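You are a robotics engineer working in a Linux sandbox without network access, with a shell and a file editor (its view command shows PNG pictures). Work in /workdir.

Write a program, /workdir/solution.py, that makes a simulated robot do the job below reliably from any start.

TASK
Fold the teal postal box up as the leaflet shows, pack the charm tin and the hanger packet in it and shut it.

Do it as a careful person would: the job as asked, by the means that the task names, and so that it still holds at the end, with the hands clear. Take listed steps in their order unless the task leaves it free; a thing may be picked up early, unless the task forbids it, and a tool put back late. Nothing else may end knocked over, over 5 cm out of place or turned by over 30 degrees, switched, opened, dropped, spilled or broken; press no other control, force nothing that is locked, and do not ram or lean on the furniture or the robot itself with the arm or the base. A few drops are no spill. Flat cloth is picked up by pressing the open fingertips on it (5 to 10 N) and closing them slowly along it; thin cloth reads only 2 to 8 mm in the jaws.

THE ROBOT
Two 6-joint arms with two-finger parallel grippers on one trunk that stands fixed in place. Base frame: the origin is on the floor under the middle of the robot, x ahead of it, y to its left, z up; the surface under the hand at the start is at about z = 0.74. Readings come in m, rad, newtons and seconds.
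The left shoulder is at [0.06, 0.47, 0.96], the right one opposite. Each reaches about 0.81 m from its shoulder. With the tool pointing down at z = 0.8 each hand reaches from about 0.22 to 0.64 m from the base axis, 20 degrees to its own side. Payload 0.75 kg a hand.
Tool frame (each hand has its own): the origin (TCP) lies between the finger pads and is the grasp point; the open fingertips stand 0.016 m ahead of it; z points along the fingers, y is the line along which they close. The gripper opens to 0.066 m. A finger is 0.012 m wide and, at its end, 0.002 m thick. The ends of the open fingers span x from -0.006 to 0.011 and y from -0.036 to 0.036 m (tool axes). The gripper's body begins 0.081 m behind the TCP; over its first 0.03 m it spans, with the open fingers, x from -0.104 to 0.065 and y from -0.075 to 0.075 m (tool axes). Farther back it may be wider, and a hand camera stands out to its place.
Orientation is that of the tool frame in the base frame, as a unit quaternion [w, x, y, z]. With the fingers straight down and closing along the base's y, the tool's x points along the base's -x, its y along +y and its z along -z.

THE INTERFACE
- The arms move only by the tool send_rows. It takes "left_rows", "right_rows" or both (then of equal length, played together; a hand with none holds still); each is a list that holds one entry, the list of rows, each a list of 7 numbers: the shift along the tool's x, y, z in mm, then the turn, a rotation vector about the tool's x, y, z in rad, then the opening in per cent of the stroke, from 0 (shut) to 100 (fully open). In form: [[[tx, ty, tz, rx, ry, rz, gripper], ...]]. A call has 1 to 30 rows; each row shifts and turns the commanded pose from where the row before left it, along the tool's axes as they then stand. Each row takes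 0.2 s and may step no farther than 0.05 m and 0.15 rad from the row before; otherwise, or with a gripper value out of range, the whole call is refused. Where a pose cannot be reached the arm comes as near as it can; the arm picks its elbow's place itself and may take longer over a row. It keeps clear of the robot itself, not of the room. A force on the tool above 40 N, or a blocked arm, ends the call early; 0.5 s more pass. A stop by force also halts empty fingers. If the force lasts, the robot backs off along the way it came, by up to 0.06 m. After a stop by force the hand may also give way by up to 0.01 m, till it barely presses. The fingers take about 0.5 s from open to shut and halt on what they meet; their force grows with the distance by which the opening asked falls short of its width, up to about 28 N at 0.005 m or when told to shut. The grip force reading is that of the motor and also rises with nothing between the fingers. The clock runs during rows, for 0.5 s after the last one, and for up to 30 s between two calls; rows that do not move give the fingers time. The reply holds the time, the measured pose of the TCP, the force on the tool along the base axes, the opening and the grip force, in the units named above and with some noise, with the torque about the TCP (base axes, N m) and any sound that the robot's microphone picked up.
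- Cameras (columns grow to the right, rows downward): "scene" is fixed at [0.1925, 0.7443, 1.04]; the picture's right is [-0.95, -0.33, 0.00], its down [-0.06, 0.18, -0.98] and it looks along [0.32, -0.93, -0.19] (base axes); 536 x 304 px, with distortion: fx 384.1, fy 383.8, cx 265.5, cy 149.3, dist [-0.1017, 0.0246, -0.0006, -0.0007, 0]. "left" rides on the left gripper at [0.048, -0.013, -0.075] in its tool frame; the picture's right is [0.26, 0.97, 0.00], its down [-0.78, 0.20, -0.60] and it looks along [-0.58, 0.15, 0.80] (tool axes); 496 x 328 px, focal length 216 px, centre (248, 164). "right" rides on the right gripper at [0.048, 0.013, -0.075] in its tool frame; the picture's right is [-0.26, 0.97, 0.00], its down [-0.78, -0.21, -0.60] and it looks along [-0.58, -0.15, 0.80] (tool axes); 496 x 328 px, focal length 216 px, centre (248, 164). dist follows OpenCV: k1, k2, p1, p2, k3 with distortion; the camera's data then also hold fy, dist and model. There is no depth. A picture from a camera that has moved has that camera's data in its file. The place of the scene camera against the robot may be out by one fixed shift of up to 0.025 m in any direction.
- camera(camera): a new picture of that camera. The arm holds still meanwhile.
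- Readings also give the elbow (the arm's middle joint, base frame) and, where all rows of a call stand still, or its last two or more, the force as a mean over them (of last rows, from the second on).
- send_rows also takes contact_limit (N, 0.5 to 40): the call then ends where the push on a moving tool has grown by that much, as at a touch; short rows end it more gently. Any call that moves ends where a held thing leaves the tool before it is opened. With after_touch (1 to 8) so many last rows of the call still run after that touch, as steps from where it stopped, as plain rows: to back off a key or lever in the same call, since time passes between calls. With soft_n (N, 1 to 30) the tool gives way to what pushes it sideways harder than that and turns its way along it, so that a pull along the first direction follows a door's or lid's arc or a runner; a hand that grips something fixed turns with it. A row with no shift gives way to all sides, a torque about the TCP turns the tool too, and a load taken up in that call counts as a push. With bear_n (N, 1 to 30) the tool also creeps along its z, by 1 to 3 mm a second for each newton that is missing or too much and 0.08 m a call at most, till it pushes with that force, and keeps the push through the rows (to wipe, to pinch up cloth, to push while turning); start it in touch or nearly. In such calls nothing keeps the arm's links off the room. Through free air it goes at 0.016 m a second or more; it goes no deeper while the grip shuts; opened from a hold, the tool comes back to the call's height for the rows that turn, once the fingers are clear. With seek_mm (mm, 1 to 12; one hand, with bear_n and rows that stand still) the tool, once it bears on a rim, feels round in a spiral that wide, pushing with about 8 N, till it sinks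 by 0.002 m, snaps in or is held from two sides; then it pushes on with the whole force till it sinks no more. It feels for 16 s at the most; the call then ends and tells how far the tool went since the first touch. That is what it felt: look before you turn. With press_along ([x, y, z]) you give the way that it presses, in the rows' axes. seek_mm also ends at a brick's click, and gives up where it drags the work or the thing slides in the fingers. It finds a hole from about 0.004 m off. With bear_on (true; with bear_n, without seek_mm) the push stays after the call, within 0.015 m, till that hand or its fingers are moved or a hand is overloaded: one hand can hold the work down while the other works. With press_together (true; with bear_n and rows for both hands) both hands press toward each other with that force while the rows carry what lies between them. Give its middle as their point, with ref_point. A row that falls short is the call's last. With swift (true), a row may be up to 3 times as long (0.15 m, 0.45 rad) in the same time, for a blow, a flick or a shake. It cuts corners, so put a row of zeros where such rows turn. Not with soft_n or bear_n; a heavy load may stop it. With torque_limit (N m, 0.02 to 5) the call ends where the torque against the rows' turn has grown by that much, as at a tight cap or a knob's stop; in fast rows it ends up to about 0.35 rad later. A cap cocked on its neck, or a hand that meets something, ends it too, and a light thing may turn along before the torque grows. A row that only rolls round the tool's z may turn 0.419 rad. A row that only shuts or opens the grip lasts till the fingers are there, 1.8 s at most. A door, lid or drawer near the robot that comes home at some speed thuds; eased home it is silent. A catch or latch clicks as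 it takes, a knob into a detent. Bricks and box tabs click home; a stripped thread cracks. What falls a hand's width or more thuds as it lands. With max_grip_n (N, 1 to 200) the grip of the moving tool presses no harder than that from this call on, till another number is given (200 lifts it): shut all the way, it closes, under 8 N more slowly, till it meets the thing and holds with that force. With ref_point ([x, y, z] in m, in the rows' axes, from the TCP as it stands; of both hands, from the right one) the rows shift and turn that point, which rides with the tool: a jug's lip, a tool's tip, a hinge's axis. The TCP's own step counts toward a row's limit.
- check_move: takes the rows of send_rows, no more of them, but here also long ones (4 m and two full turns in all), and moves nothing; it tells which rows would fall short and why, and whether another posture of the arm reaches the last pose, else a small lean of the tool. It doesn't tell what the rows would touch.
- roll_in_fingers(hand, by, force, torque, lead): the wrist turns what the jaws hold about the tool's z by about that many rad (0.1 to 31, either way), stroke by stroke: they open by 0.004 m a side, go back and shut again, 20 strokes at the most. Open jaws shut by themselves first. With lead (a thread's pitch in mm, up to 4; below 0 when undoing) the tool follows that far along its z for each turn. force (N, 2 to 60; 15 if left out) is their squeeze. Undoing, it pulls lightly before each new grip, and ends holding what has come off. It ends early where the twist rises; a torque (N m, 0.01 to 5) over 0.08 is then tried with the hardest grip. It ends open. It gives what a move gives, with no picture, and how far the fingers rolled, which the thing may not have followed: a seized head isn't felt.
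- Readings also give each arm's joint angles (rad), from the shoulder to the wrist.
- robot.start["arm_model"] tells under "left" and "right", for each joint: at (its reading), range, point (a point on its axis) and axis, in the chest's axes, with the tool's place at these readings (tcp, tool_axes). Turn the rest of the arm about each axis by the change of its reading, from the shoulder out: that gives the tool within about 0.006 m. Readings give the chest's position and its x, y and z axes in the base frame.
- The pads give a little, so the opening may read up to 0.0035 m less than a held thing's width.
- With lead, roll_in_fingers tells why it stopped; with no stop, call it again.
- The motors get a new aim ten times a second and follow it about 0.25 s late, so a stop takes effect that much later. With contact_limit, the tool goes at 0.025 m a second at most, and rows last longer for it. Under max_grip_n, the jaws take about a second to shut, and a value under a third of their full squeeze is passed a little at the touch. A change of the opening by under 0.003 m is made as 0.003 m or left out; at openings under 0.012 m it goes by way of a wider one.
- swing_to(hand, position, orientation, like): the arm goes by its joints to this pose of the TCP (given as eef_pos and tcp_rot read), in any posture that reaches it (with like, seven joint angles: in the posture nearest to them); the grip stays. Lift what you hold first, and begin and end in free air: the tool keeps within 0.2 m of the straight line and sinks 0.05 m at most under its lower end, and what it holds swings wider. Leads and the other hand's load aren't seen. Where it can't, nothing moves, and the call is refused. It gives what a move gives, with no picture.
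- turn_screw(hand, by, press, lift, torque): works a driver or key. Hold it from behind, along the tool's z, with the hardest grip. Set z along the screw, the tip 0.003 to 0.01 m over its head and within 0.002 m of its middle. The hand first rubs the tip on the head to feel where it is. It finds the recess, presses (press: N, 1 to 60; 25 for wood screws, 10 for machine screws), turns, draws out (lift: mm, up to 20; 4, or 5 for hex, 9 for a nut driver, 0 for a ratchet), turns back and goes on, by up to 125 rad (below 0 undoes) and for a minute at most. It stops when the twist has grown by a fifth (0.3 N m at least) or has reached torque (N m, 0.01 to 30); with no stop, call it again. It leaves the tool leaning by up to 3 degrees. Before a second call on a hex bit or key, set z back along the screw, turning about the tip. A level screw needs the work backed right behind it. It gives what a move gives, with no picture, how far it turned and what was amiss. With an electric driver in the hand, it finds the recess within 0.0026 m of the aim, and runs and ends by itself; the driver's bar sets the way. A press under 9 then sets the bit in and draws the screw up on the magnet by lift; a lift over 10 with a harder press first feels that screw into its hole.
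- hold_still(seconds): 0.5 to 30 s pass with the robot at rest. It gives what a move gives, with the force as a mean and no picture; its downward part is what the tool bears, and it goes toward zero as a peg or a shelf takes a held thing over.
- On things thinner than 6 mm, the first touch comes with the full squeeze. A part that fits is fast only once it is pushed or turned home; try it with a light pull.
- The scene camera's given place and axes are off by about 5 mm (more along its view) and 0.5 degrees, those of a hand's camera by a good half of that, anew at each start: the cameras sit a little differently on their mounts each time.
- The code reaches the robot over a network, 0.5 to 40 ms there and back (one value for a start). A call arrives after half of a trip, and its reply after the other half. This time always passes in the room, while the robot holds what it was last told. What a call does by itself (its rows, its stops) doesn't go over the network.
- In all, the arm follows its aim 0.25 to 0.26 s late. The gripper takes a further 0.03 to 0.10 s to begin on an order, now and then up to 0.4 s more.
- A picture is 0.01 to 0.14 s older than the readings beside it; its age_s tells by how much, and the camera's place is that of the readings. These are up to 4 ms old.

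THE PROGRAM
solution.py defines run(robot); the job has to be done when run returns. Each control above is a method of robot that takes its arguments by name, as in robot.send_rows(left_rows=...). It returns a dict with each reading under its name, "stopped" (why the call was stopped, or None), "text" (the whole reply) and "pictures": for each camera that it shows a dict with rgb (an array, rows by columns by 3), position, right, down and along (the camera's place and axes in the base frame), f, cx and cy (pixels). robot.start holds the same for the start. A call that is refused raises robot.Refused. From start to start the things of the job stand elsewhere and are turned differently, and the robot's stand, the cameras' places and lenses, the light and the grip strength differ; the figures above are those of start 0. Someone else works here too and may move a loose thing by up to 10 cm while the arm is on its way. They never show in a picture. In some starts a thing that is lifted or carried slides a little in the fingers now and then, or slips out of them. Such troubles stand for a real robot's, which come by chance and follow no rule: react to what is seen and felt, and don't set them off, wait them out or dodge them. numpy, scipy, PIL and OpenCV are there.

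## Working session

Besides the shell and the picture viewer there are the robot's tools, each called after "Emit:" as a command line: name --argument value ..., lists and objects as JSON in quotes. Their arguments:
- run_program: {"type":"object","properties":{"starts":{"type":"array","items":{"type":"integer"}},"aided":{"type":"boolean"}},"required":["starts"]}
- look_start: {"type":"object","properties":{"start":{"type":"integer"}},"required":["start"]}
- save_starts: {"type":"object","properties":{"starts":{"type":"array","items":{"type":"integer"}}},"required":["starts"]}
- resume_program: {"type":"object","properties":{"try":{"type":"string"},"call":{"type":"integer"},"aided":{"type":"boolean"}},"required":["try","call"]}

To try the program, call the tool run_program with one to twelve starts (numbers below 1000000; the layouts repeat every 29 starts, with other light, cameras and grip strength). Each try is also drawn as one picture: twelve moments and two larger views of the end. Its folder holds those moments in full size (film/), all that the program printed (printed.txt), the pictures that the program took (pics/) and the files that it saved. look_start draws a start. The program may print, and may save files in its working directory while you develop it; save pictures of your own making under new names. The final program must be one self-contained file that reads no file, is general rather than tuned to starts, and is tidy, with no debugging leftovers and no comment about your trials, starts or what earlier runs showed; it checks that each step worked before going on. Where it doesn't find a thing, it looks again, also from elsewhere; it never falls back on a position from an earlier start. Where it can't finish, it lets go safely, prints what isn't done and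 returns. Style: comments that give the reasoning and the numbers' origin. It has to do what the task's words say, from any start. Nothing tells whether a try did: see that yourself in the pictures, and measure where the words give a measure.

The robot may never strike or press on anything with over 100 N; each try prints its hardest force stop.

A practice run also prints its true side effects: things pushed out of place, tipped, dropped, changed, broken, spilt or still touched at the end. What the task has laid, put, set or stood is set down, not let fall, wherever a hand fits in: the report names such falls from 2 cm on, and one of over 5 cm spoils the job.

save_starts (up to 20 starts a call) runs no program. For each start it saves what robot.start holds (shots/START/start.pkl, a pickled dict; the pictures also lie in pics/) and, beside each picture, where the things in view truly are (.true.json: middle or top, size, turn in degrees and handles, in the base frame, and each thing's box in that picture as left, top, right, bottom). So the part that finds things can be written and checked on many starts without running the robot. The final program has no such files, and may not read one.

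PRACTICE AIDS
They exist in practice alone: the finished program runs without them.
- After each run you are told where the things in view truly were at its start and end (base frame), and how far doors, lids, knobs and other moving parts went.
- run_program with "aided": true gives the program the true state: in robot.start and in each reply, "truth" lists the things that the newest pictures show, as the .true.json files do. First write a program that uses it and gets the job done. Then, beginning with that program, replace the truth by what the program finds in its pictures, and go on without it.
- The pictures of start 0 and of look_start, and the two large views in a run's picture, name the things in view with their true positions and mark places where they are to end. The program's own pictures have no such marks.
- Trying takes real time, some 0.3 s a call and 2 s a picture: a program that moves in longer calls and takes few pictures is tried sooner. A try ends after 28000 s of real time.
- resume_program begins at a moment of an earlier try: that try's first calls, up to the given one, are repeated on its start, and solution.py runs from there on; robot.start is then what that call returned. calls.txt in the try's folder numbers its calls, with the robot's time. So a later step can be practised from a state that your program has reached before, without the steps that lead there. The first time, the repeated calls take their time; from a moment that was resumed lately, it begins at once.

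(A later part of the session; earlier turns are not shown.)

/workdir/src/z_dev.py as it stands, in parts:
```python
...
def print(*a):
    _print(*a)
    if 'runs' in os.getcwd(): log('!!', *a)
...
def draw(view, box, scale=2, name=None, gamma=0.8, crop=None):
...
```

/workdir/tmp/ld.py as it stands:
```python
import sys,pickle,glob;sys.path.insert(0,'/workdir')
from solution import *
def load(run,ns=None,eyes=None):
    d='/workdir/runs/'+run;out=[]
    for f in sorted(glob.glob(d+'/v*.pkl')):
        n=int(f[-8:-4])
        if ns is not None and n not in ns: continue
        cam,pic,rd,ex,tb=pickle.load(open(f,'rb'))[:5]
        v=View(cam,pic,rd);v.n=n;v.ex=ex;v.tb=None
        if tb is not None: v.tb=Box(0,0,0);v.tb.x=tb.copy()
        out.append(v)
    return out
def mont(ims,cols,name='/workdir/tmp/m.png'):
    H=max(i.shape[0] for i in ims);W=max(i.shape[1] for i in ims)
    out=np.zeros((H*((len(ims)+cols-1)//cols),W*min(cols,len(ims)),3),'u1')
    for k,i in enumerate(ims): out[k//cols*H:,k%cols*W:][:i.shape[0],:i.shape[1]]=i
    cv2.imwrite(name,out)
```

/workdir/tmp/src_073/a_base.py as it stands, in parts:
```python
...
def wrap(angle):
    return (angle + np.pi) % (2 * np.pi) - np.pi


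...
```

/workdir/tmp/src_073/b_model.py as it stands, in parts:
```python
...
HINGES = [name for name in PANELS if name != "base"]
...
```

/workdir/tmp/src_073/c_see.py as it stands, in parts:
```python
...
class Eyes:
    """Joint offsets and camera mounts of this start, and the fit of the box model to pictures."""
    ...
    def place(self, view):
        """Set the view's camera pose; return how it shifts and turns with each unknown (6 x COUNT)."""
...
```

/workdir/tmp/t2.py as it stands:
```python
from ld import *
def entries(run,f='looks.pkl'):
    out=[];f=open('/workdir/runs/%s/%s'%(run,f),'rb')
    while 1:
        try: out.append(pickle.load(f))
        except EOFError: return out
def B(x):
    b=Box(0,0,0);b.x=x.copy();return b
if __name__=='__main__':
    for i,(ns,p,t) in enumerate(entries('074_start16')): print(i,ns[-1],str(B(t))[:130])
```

```bash
cd /workdir; cat src/c_table.py src/e_room.py
```

```text
# ---------------------------------------------------------------- what lies on the table
THING_HEIGHT = 0.017


def _round(radius):
    return np.array([(np.cos(a), np.sin(a)) for a in np.linspace(0, 2 * np.pi, 24, endpoint=False)]) * radius


class Thing:
    """The tin or the packet: the lines on its top, its width in the fingers, and where its foot was last seen."""

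    def __init__(self, name, width, lines):
        self.name, self.width, self.lines, self.round = name, width, lines, len(lines[0]) > 4
        self.radius = np.linalg.norm(lines[0], axis=1).max()
        self.place, self.turn = None, 0.0

    def outline(self, place, turn):
        corners = np.pad(self.lines[0], ((0, 0), (0, 1)))
        return place + np.vstack([corners + (np.roll(corners, 1, 0) - corners) * s for s in np.arange(0, 1, 0.2)]) @ rz(turn).T

    def gap(self, points):
        off = points - self.place
        aside = cKDTree(self.outline(0, self.turn)[:, :2]).query(off[:, :2])[0]
        aside[np.hypot(off[:, 0], off[:, 1]) < self.width / 2] = 0
        return np.hypot(aside, np.maximum(off[:, 2] - THING_HEIGHT, 0)).min()


def things_to_pack():
    return [Thing("charm tin", 0.050, [_round(0.0245), _round(0.019)]),
            Thing("hanger packet", 0.036, [np.array([(-1, -1), (1, -1), (1, 1), (-1, 1)]) * (0.026, 0.0175)])]


class Plan:
    """A level square of cells onto which pictures are laid."""

    def __init__(self, centre, half, cell, z):
        gx, gy = np.meshgrid(*(c + np.arange(-int(h / cell), int(h / cell) + 1) * cell for c, h in zip(centre, np.broadcast_to(half, 2))))
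        self.points, self.cell = np.stack([gx, gy, np.full_like(gx, z)], -1), cell

    def lay(self, view, image):
        """The image's values at the cells; NaN where the view doesn't show them."""
        xy = view.project(self.points).astype(np.float32)
        shown = cv2.remap(view.free, xy, None, cv2.INTER_LINEAR) > 0.99
        shown &= ((self.points - view.t) @ view.R[:, 2] > 0.02) & (self.points[..., 0] > STAND[0])
        values = cv2.remap(image, xy, None, cv2.INTER_LINEAR)
        values[~shown] = np.nan
        return values

    def colour_steps(self, view, blur):
        """How brightness, red against blue and green against both change from cell to cell along x and y."""
        mix = np.array([[0.1, 0.1, 0.1], [1, 0, -1], [-1.2, 2, -0.8]], np.float32)
        colour = cv2.GaussianBlur(self.lay(view, np.log(view.smooth + 8) @ mix.T), (5, 5), blur)
        return np.stack(np.gradient(colour, axis=(1, 0)), -1)

    def best_fit(self, evidence, shapes):
        """Slide each (turn, shape) over the evidence: the best score, its place and turn."""
        best = -np.inf, None, None
        for turn, shape in shapes:
            scores = cv2.matchTemplate(evidence.astype(np.float32), shape.astype(np.float32), cv2.TM_CCORR)
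            _, score, _, (i, j) = cv2.minMaxLoc(scores)
            if score > best[0]:
                best = score, self.points[j + len(shape) // 2, i + len(shape) // 2], turn
        return best

    def pixels(self, corners, turn, size):
        """Corners turned about the middle of a template, in OpenCV's sixteenths of a cell."""
        return ((corners[:, :2] @ rz(turn)[:2, :2].T / self.cell + size) * 16).round().astype(np.int32)


def mean_of(layers, weights=None):
    """Mean over the views that show a cell; 0 where none does."""
    layers = np.array(layers)
    weights = np.ones(len(layers)) if weights is None else np.asarray(weights)
    known = ~np.isnan(layers) * weights.reshape(-1, *[1] * (layers.ndim - 1))
    return (np.nan_to_num(layers) * known).sum(0) / np.maximum(known.sum(0), 1e-9)


def search_blank(views, near=None, radius=0.25, turns=range(0, 360, 4)):
    """Lay the shape of the panels that lie flat over the teal in the pictures: (score, Box)."""
    plan = Plan((0.4, 0) if near is None else near.x, radius + 0.24, 0.004, TABLE + CARD)
    votes = [np.where(v.teal > 0.17, 1, np.where(v.light > 150, -1, np.nan)).astype(np.float32) for v in views]
    evidence = mean_of([plan.lay(view, vote) for view, vote in zip(views, votes)])
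    flat = [p for n, p in PANELS.items() if near is None or all(abs(near[m]) < 20 for m in lineage(n))]

    def shape(turn):
        image = np.zeros((121, 121), np.float32)
        for panel in flat:
            cv2.fillConvexPoly(image, plan.pixels(panel.corners, turn, 60), 1, shift=4)
        return turn, image / image.sum()

    score, place, turn = plan.best_fit(evidence, map(shape, np.radians(turns) + (0 if near is None else near.x[5])))
    return score, Box(*place[:2], turn)


def search_thing(thing, views, centre, half, allowed, z=TABLE):
    """Lay the lines of the thing's top over the edges in the pictures: (score, foot point, turn)."""
    plan = Plan(centre, np.add(half, 0.033), 0.0015, z + THING_HEIGHT)
    layers = []
    for view in views:
        steps = plan.colour_steps(view, 0.7) * [[3], [1], [1]]
        xx, yy, xy = (steps[..., 0] ** 2).sum(-1), (steps[..., 1] ** 2).sum(-1), steps.prod(-1).sum(-1)
        layers.append(np.dstack([np.dstack([xx - yy, 2 * xy]) / (xx + yy + 0.03 ** 2)[..., None],
                                 plan.lay(view, view.teal) > 0.17]))
        layers[-1][np.isnan(xx)] = np.nan
    evidence = mean_of(layers)
    evidence[~allowed(plan.points)] = 0, 0, 1

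    def shape(turn):
        image = np.zeros((45, 45, 3), np.float32)
        for corners in thing.lines:
            xy = plan.pixels(corners, turn, 22)
            for a, b in zip(xy, np.roll(xy, 1, 0)):
                twice = 2 * np.arctan2(*(b - a)[::-1])
                cv2.line(image, tuple(a), tuple(b), (-np.cos(twice), -np.sin(twice), 0), 1, shift=4)
        inside = cv2.fillConvexPoly(np.zeros((45, 45)), plan.pixels(thing.lines[0] * 0.8, turn, 22), 1, shift=4)
        image /= np.linalg.norm(image, axis=-1).sum()
        image[..., 2] = -inside / inside.sum()
        return turn, image

    turns = [0] if thing.round else range(0, 180, 3 if np.max(half) < 0.05 else 12)
    score, place, turn = plan.best_fit(evidence, map(shape, np.radians(turns)))
    return score, place - Z * THING_HEIGHT, turn


class Site:
    """The table's near, left and right edges and the leaflet's foot, each as (outward direction, distance)."""

    def __init__(self, views, box):
        centre = box.at(0, 42, 0)
        plan = Plan(centre, 0.7, 0.005, TABLE)
        steps = mean_of([plan.colour_steps(view, 1.0) for view in views])
        steps[cv2.dilate(np.uint8(mean_of([plan.lay(v, v.teal) for v in views]) > 0.1), np.ones((5, 5))) > 0] = 0
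        steps = (steps / np.sqrt((steps ** 2).sum((2, 3), keepdims=True) + 0.02 ** 2)).astype(np.float32)

        def line(heading, length, paler=False):
            """The straight colour step of this length that stands out most, going this way from the blank."""
            n = rot(Z, heading)[:, 0]
            across = cv2.warpAffine((steps @ n[:2]).astype(np.float32), cv2.getRotationMatrix2D((140, 140), heading, 1), (281, 281))
            along = ndimage.uniform_filter1d(across, int(length / plan.cell), axis=0)[95:186, 160:]
            strength = (-along[..., 1] if paler else np.linalg.norm(along, axis=-1)).max(0)
            first = (strength > 0.75 * strength.max()).argmax()
            first += strength[first:first + 3].argmax()
            return strength[first], n, n @ centre + (20 + first) * plan.cell

        self.edges = max(([line(heading + side, 0.4) for side in (90, 180, 270)] for heading in range(-56, 57, 2)),
                         key=lambda lines: sum(strength for strength, _, _ in lines))
        heading = np.degrees(np.arctan2(*-self.edges[1][1][1::-1]))
        self.leaflet = max((line(heading + turn, 0.42, True) for turn in range(-16, 17, 2)), key=lambda found: found[0])

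    def inside(self, points):
        """How far the points lie inside the table's edges and the leaflet's foot."""
        return np.min([d - points @ n for _, n, d in self.edges + [self.leaflet]], axis=0)

    def gap_to_leaflet(self, points):
        _, n, d = self.leaflet
        height = points[..., 2] - TABLE
        return np.maximum((d + 0.34 * height - points @ n) * 0.94, height - 0.265).min()


# ---------------------------------------------------------------- room to move
LIMITS = np.array([[-3.05, -1.82, 0.035, -3.05, 0.2, -3.05], [3.05, 1.22, 3.1, 3.05, 2.2, 3.05]])
STAND = 0.165, 0.835


def hand_points(pose, width):
    return pose[0] + np.vstack([BODY_SKIN, finger_skin(width)]) @ pose[1].T


def gap_to_box(points, box, skip=()):
    gaps = [1.0]
    for name, (R, t) in box.frames().items():
        if name in skip:
            continue
        panel, q = PANELS[name], (points - t) @ R
        aside = (q @ panel.normals.T - (panel.normals * panel.corners).sum(1)).max(1)
        gaps.append(np.hypot(np.maximum(aside, 0), q[:, 2]).min() - CARD / 2)
    return min(gaps)


def gap_to_stand(points):
    return np.maximum(points[:, 0] - STAND[0], points[:, 2] - STAND[1]).min()


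def joint_margin(hand, pose):
    """Least distance of a joint from its end in rad; a nearly stretched arm counts as one at its end."""
    q, reach = ik(hand, *pose)
    return min((q - LIMITS[0]).min(), (LIMITS[1] - q).min(), (UPPER + FORE - reach) * 10)


def gap_between(points, others):
    return cKDTree(others).query(points)[0].min()


def touching(box, name, point, R, width, sides):
    """The tool pose in which these fingers touch the panel's outer face, their tip over point (u, v)."""
    panel, (A, t) = PANELS[name], box.frames()[name]
    p = tip_pose(box.on(name, *point), R, width, sides[0] if len(sides) == 1 else 0)[0]
    q = (p + finger_skin(width, sides, 0.0015) @ R.T - t) @ A
    over = (q @ panel.normals.T <= (panel.normals * panel.corners).sum(1)).all(1)
    return p - A[:, 2] * (q[over, 2].max() + CARD / 2), R
```

```bash
cd /workdir/tmp; cat > t.py <<'E'
from t2 import *
run='074_start21'
E=entries(run)
for i,(ns,p,t) in enumerate(E): print(i,ns,str(B(t))[:170])
E
python3 t.py
```

```text
0 [69, 70, 72, 73, 74] (0.3770 0.1380 -59.0) 
1 [101, 102, 104, 105, 106] (0.3360 0.0200 -8.0) 
2 [127, 128, 130, 131, 132] (0.3430 0.0040 -1.0) 
3 [154, 155, 157, 158, 159] (0.3400 -0.0020 -2.0) lid=15
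4 [190, 191, 193, 194, 195] (0.3350 0.0020 -2.0) lid=14 sideR=94 fearR=-39 bearR=-40
5 [207, 208, 210, 211, 212] (0.4130 -0.0030 0.0) lid=14 sideR=94 fearR=-39 bearR=-40
6 [236, 237, 239, 240, 241] (0.4130 0.0090 1.0) lid=14 sideR=94 fearR=-39 bearR=-40
7 [271, 272, 274, 275, 276] (0.4160 0.0120 2.0) lid=14 sideR=94 fearR=-39 bearR=-40 sideL=95 fearL=-44 bearL=-44
8 [289, 290, 292, 293, 294] (0.3780 -0.0010 0.0) lid=14 sideR=92 fearR=-39 bearR=-40 sideL=95 fearL=-44 bearL=-44
9 [317, 318, 320, 321, 322] (0.3760 0.0040 1.0) lid=14 sideR=89 fearR=89 bearR=-40 sideL=95 fearL=-44 bearL=-44
10 [345, 346, 348, 349, 350] (0.3710 0.0080 0.0) lid=14 sideR=89 fearR=89 bearR=-40 sideL=92 fearL=90 bearL=-44
11 [373, 374, 376, 377, 378] (0.3680 0.0030 0.0) lid=14 sideR=89 fearR=89 bearR=88 sideL=92 fearL=90 bearL=-44
12 [400, 401, 403, 404, 405] (0.3620 -0.0040 -1.0) lid=14 sideR=89 fearR=89 bearR=88 sideL=87 fearL=90 bearL=86
13 [430, 431, 433, 434, 435] (0.3560 0.0060 -1.0) front=51 lid=14 sideR=89 fearR=89 bearR=88 sideL=87 fearL=90 bearL=86
14 [467, 468, 470, 471, 472] (0.3540 0.0120 -1.0) front=53 top=57 inner=38 lid=15 sideR=91 fearR=89 bearR=88 sideL=91 fearL=89 bearL=86
15 [495, 496, 498, 499, 500] (0.3580 -0.1310 1.0) front=88 top=57 inner=41 lid=17 sideR=91 fearR=89 bearR=88 sideL=92 fearL=89 bearL=86
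16 [521, 522, 524, 525, 526] (0.3600 -0.1160 2.0) front=46 top=57 inner=41 lid=17 sideR=91 fearR=89 bearR=88 sideL=92 fearL=89 bearL=86
17 [539, 540, 542, 543, 544] (0.3730 0.0000 1.0) front=44 top=57 inner=41 lid=17 sideR=91 fearR=89 bearR=88 sideL=92 fearL=89 bearL=86
18 [567, 568, 570, 571, 572] (0.3830 -0.1440 2.0) front=88 top=57 inner=42 lid=16 sideR=91 fearR=89 bearR=87 sideL=92 fearL=89 bearL=86
19 [592, 593, 595, 596, 597] (0.3830 -0.1440 2.0) front=52 top=57 inner=42 lid=16 sideR=91 fearR=89 bearR=87 sideL=92 fearL=89 bearL=86
20 [611, 612, 614, 615, 616] (0.3710 -0.0010 1.0) front=48 top=57 inner=42 lid=16 sideR=91 fearR=89 bearR=87 sideL=92 fearL=89 bearL=86
21 [659, 660, 662, 663, 664] (0.3770 -0.0020 1.0) front=89 top=79 inner=100 lid=16 sideR=91 fearR=90 bearR=87 sideL=92 fearL=90 bearL=86
22 [677, 678, 680, 681, 682] (0.3580 -0.0600 0.0) front=89 top=79 inner=99 lid=16 sideR=91 fearR=90 bearR=87 sideL=92 fearL=90 bearL=86
23 [724, 725, 727, 728, 729] (0.3550 -0.0620 -1.0) front=89 top=79 inner=99 lid=14 sideR=91 fearR=90 bearR=87 wingR=103 sideL=92 fearL=90 bearL=86
24 [742, 743, 745, 746, 747] (0.3940 -0.0590 1.0) front=89 top=80 inner=99 lid=14 sideR=91 fearR=90 bearR=87 wingR=103 sideL=92 fearL=90 bearL=86
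25 [802, 803, 805, 806, 807] (0.4020 -0.0620 4.0) front=89 top=80 inner=99 lid=14 sideR=91 fearR=90 bearR=87 wingR=103 sideL=92 fearL=90 bearL=86 wingL=103
26 [820, 821, 823, 824, 825] (0.3820 -0.0600 0.0) front=89 top=80 inner=99 lid=14 sideR=91 fearR=90 bearR=87 wingR=103 sideL=92 fearL=90 bearL=86 wingL=103
27 [891, 892, 894, 895, 896] (0.3730 -0.0680 -4.0) front=89 top=80 inner=99 lid=16 flap=32 sideR=91 fearR=90 bearR=87 wingR=103 sideL=92 fearL=90 bearL=86 wingL=103
28 [908, 909, 911, 912, 913] (0.3810 -0.0580 0.0) front=89 top=80 inner=99 lid=16 flap=32 sideR=91 fearR=90 bearR=87 wingR=103 sideL=92 fearL=90 bearL=86 wingL=103
29 [978, 979, 981, 982, 983] (0.3770 -0.0600 -1.0) front=89 top=80 inner=99 lid=14 flap=58 sideR=91 fearR=90 bearR=87 wingR=103 sideL=92 fearL=90 bearL=86 wingL=103
30 [1015, 1016, 1018, 1019, 1020] (0.3730 -0.0670 -1.0) front=89 top=80 inner=99 back=16 lid=29 flap=58 sideR=91 fearR=90 bearR=87 wingR=103 sideL=92 fearL=90 bearL=87 wingL=103
31 [1042, 1043, 1045, 1046, 1047] (0.3730 -0.0670 -1.0) front=89 top=80 inner=99 back=16 lid=29 flap=58 sideR=91 fearR=90 bearR=87 wingR=103 sideL=92 fearL=90 bearL=87 wingL=103
32 [1068, 1069, 1071, 1072, 1073] (0.3730 -0.0670 -1.0) front=89 top=80 inner=99 back=16 lid=29 flap=58 sideR=91 fearR=90 bearR=87 wingR=103 sideL=92 fearL=90 bearL=87 wingL=103
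33 [1128, 1129, 1131, 1132, 1133] (0.3720 -0.0730 -1.0) front=89 top=85 inner=94 back=87 lid=96 flap=83 sideR=91 fearR=90 bearR=89 wingR=102 sideL=92 fearL=90 bearL=89 wingL=102
```

```bash
cd /workdir/tmp; cat > t.py <<'E'
from t2 import *
run='074_start21'
E=entries(run)
ims=[]
for i in (12,25,33):
    ns,p,t=E[i]
    vs=load(run,[ns[0],ns[3],ns[4]]); eyes=Eyes(); eyes.x=vs[0].ex
    for v in vs:
        eyes.place(v); ims.append(draw(v,None,1)[:328,:536])
mont(ims,3)
E
python3 t.py
```

```text
(no output)
```

View /workdir/tmp/m.png

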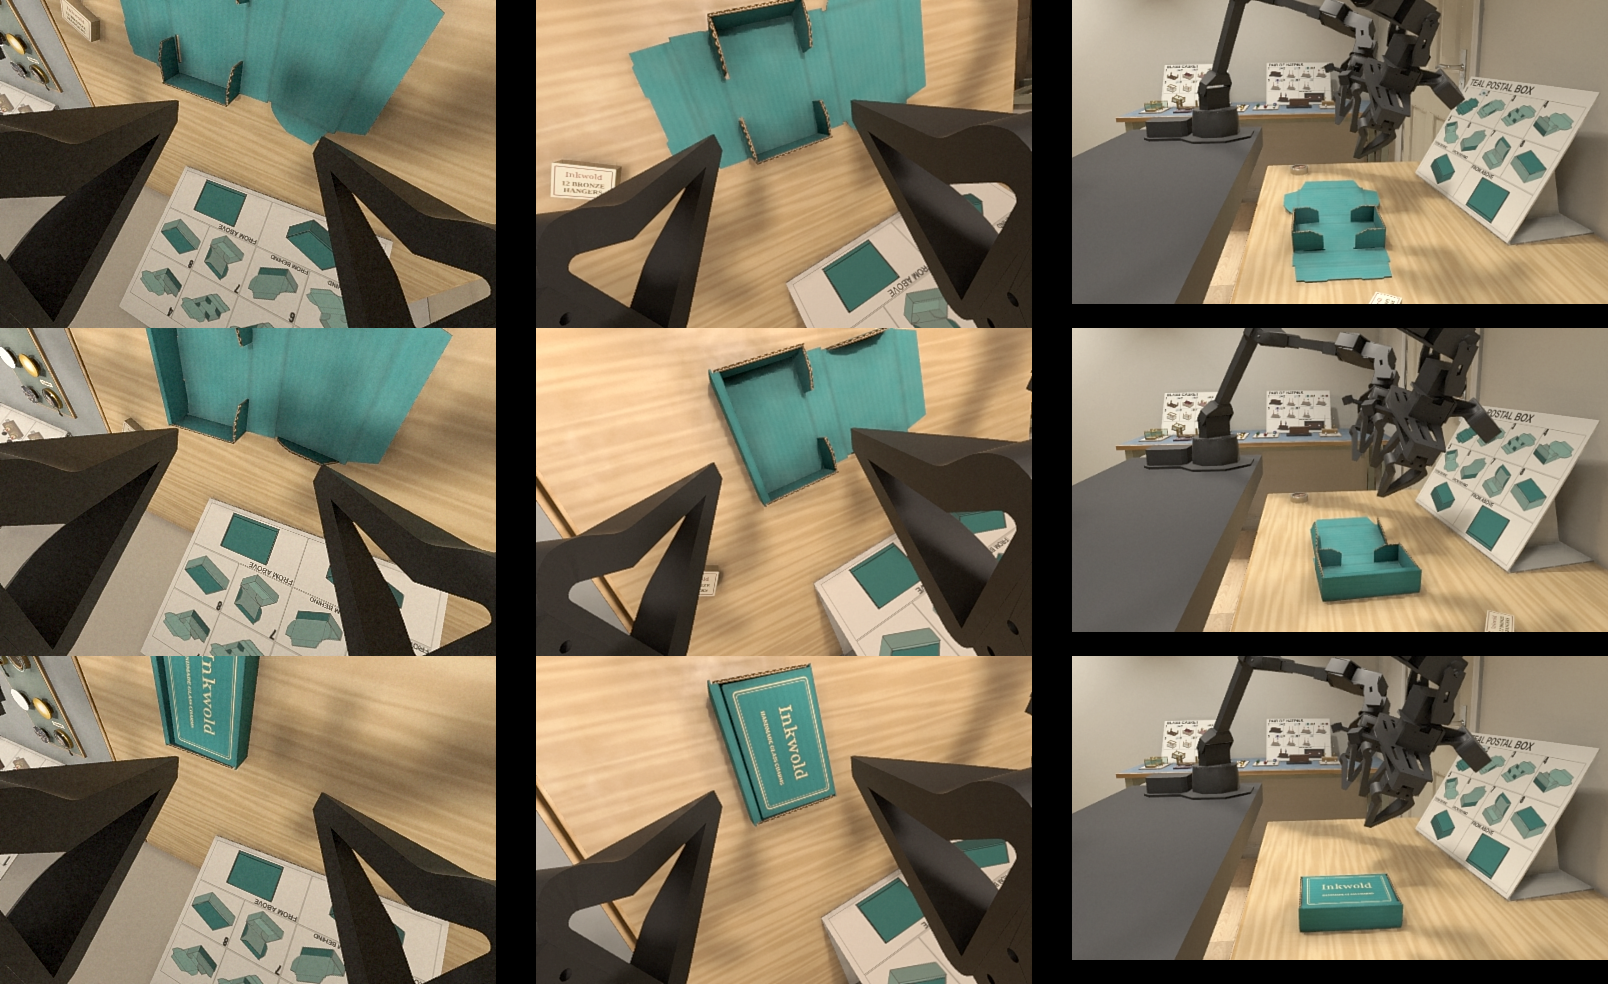

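```bash
cd /workdir; grep -n "cast(\|find_step\|\.edges\b\|self.box = \|\.sigma\|\.match\b" src/*.py | grep -v "^src/c_see\|^src/z_dev"; cd tmp; cat > t.py <<'E'
from t2 import *
for run in ['074_start21']:
  E=entries(run)
  for i,(ns,p,t) in enumerate(E):
    p,t=B(p),B(t)
    print(i,(p.x[:2]-t.x[:2])*1e3,'%.0f'%np.degrees(wrap(p.x[5]-t.x[5])),' '.join('%s %.0f/%.0f'%(n,p[n],t[n]) for n in HINGES if abs(p[n]-t[n])>3))
E
python3 t.py
```

```text
src/b_model.py:126:def cast(frames, origin, rays, grow=0.0):
src/c_table.py:147:        self.edges = max(([line(heading + side, 0.4) for side in (90, 180, 270)] for heading in range(-56, 57, 2)),
src/c_table.py:149:        heading = np.degrees(np.arctan2(*-self.edges[1][1][1::-1]))
src/c_table.py:154:        return np.min([d - points @ n for _, n, d in self.edges + [self.leaflet]], axis=0)
src/f_work.py:7:        self.box = self.site = self.carried = None
src/g_fold.py:112:        self.box = self.box.copy(**{name: 0.59 * top}, **dict.fromkeys(ears, -40))
src/g_fold.py:174:        self.box = self.box.copy(front=51, top=10, inner=2)
src/h_shift.py:99:        self.box = way[-1]
src/i_look.py:47:            self.box = eyes.fit(views, search_blank(views)[1], spread(0.02, 5), (25, 18, 12, 8), (0.004, 0.02), True)
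src/i_look.py:48:            self.box = eyes.fit(views, self.box, spread(0.02, 5), learn=True)
src/i_look.py:49:            if self.box.match > 0.7:
src/i_look.py:52:                self.box = eyes.fit(views + close, self.box, spread(0.02, 5), (18, 12, 8, 5, 3, 2, 2), learn=True)
src/i_look.py:54:                if self.box.match > 0.85:
0 [8.2 0.2] -1 
1 [  9. -20.] 8 
2 [ 2. -4.] 1 
3 [9.  6.1] 1 lid 10/15
4 [11.3 -4.5] 0 
5 [5. 3.] 0 
6 [  5.8 -12.7] -1 
7 [ 2.8 -4. ] -1 fearL -40/-44 bearL -40/-44
8 [6. 1.] 0 
9 [ 7.9 -5.1] -1 
10 [11.  -4.1] 1 
11 [8.7 4.5] 0 
12 [11.1  6.5] 1 bearL 90/86
13 [ 11.4 -10.3] -0 top 10/1
14 [ 7.3 -5.7] -1 top 1/57 inner 1/38 sideL 87/91
15 [  1.8 143.1] -3 front 53/88
16 [  3.6 -14.1] -2 front 88/46
17 [5. 0.] -1 
18 [ -4.4 143.6] -2 front 44/88
19 [5.2 0.8] -0 front 88/52
20 [7. 1.] -1 front 52/48
21 [-0.7  1.3] -1 
22 [4. 0.] 0 
23 [6.8 2.6] 0 wingR 100/103
24 [ 1. -1.] -1 
25 [-4.1  3.1] -4 wingL 100/103
26 [3. 0.] 0 
27 [12.9  7.7] 4 flap 70/32
28 [ 4. -2.] 0 
29 [9.  0.9] 1 flap 70/58
30 [8.6 5.5] -0 back 21/16 lid 22/29
31 [ 3.9 -0.7] -1 
32 [ 3.7 -0.5] -1 
33 [4.9 5.5] -1 top 80/85 inner 99/94 lid 93/96 flap 86/83
```

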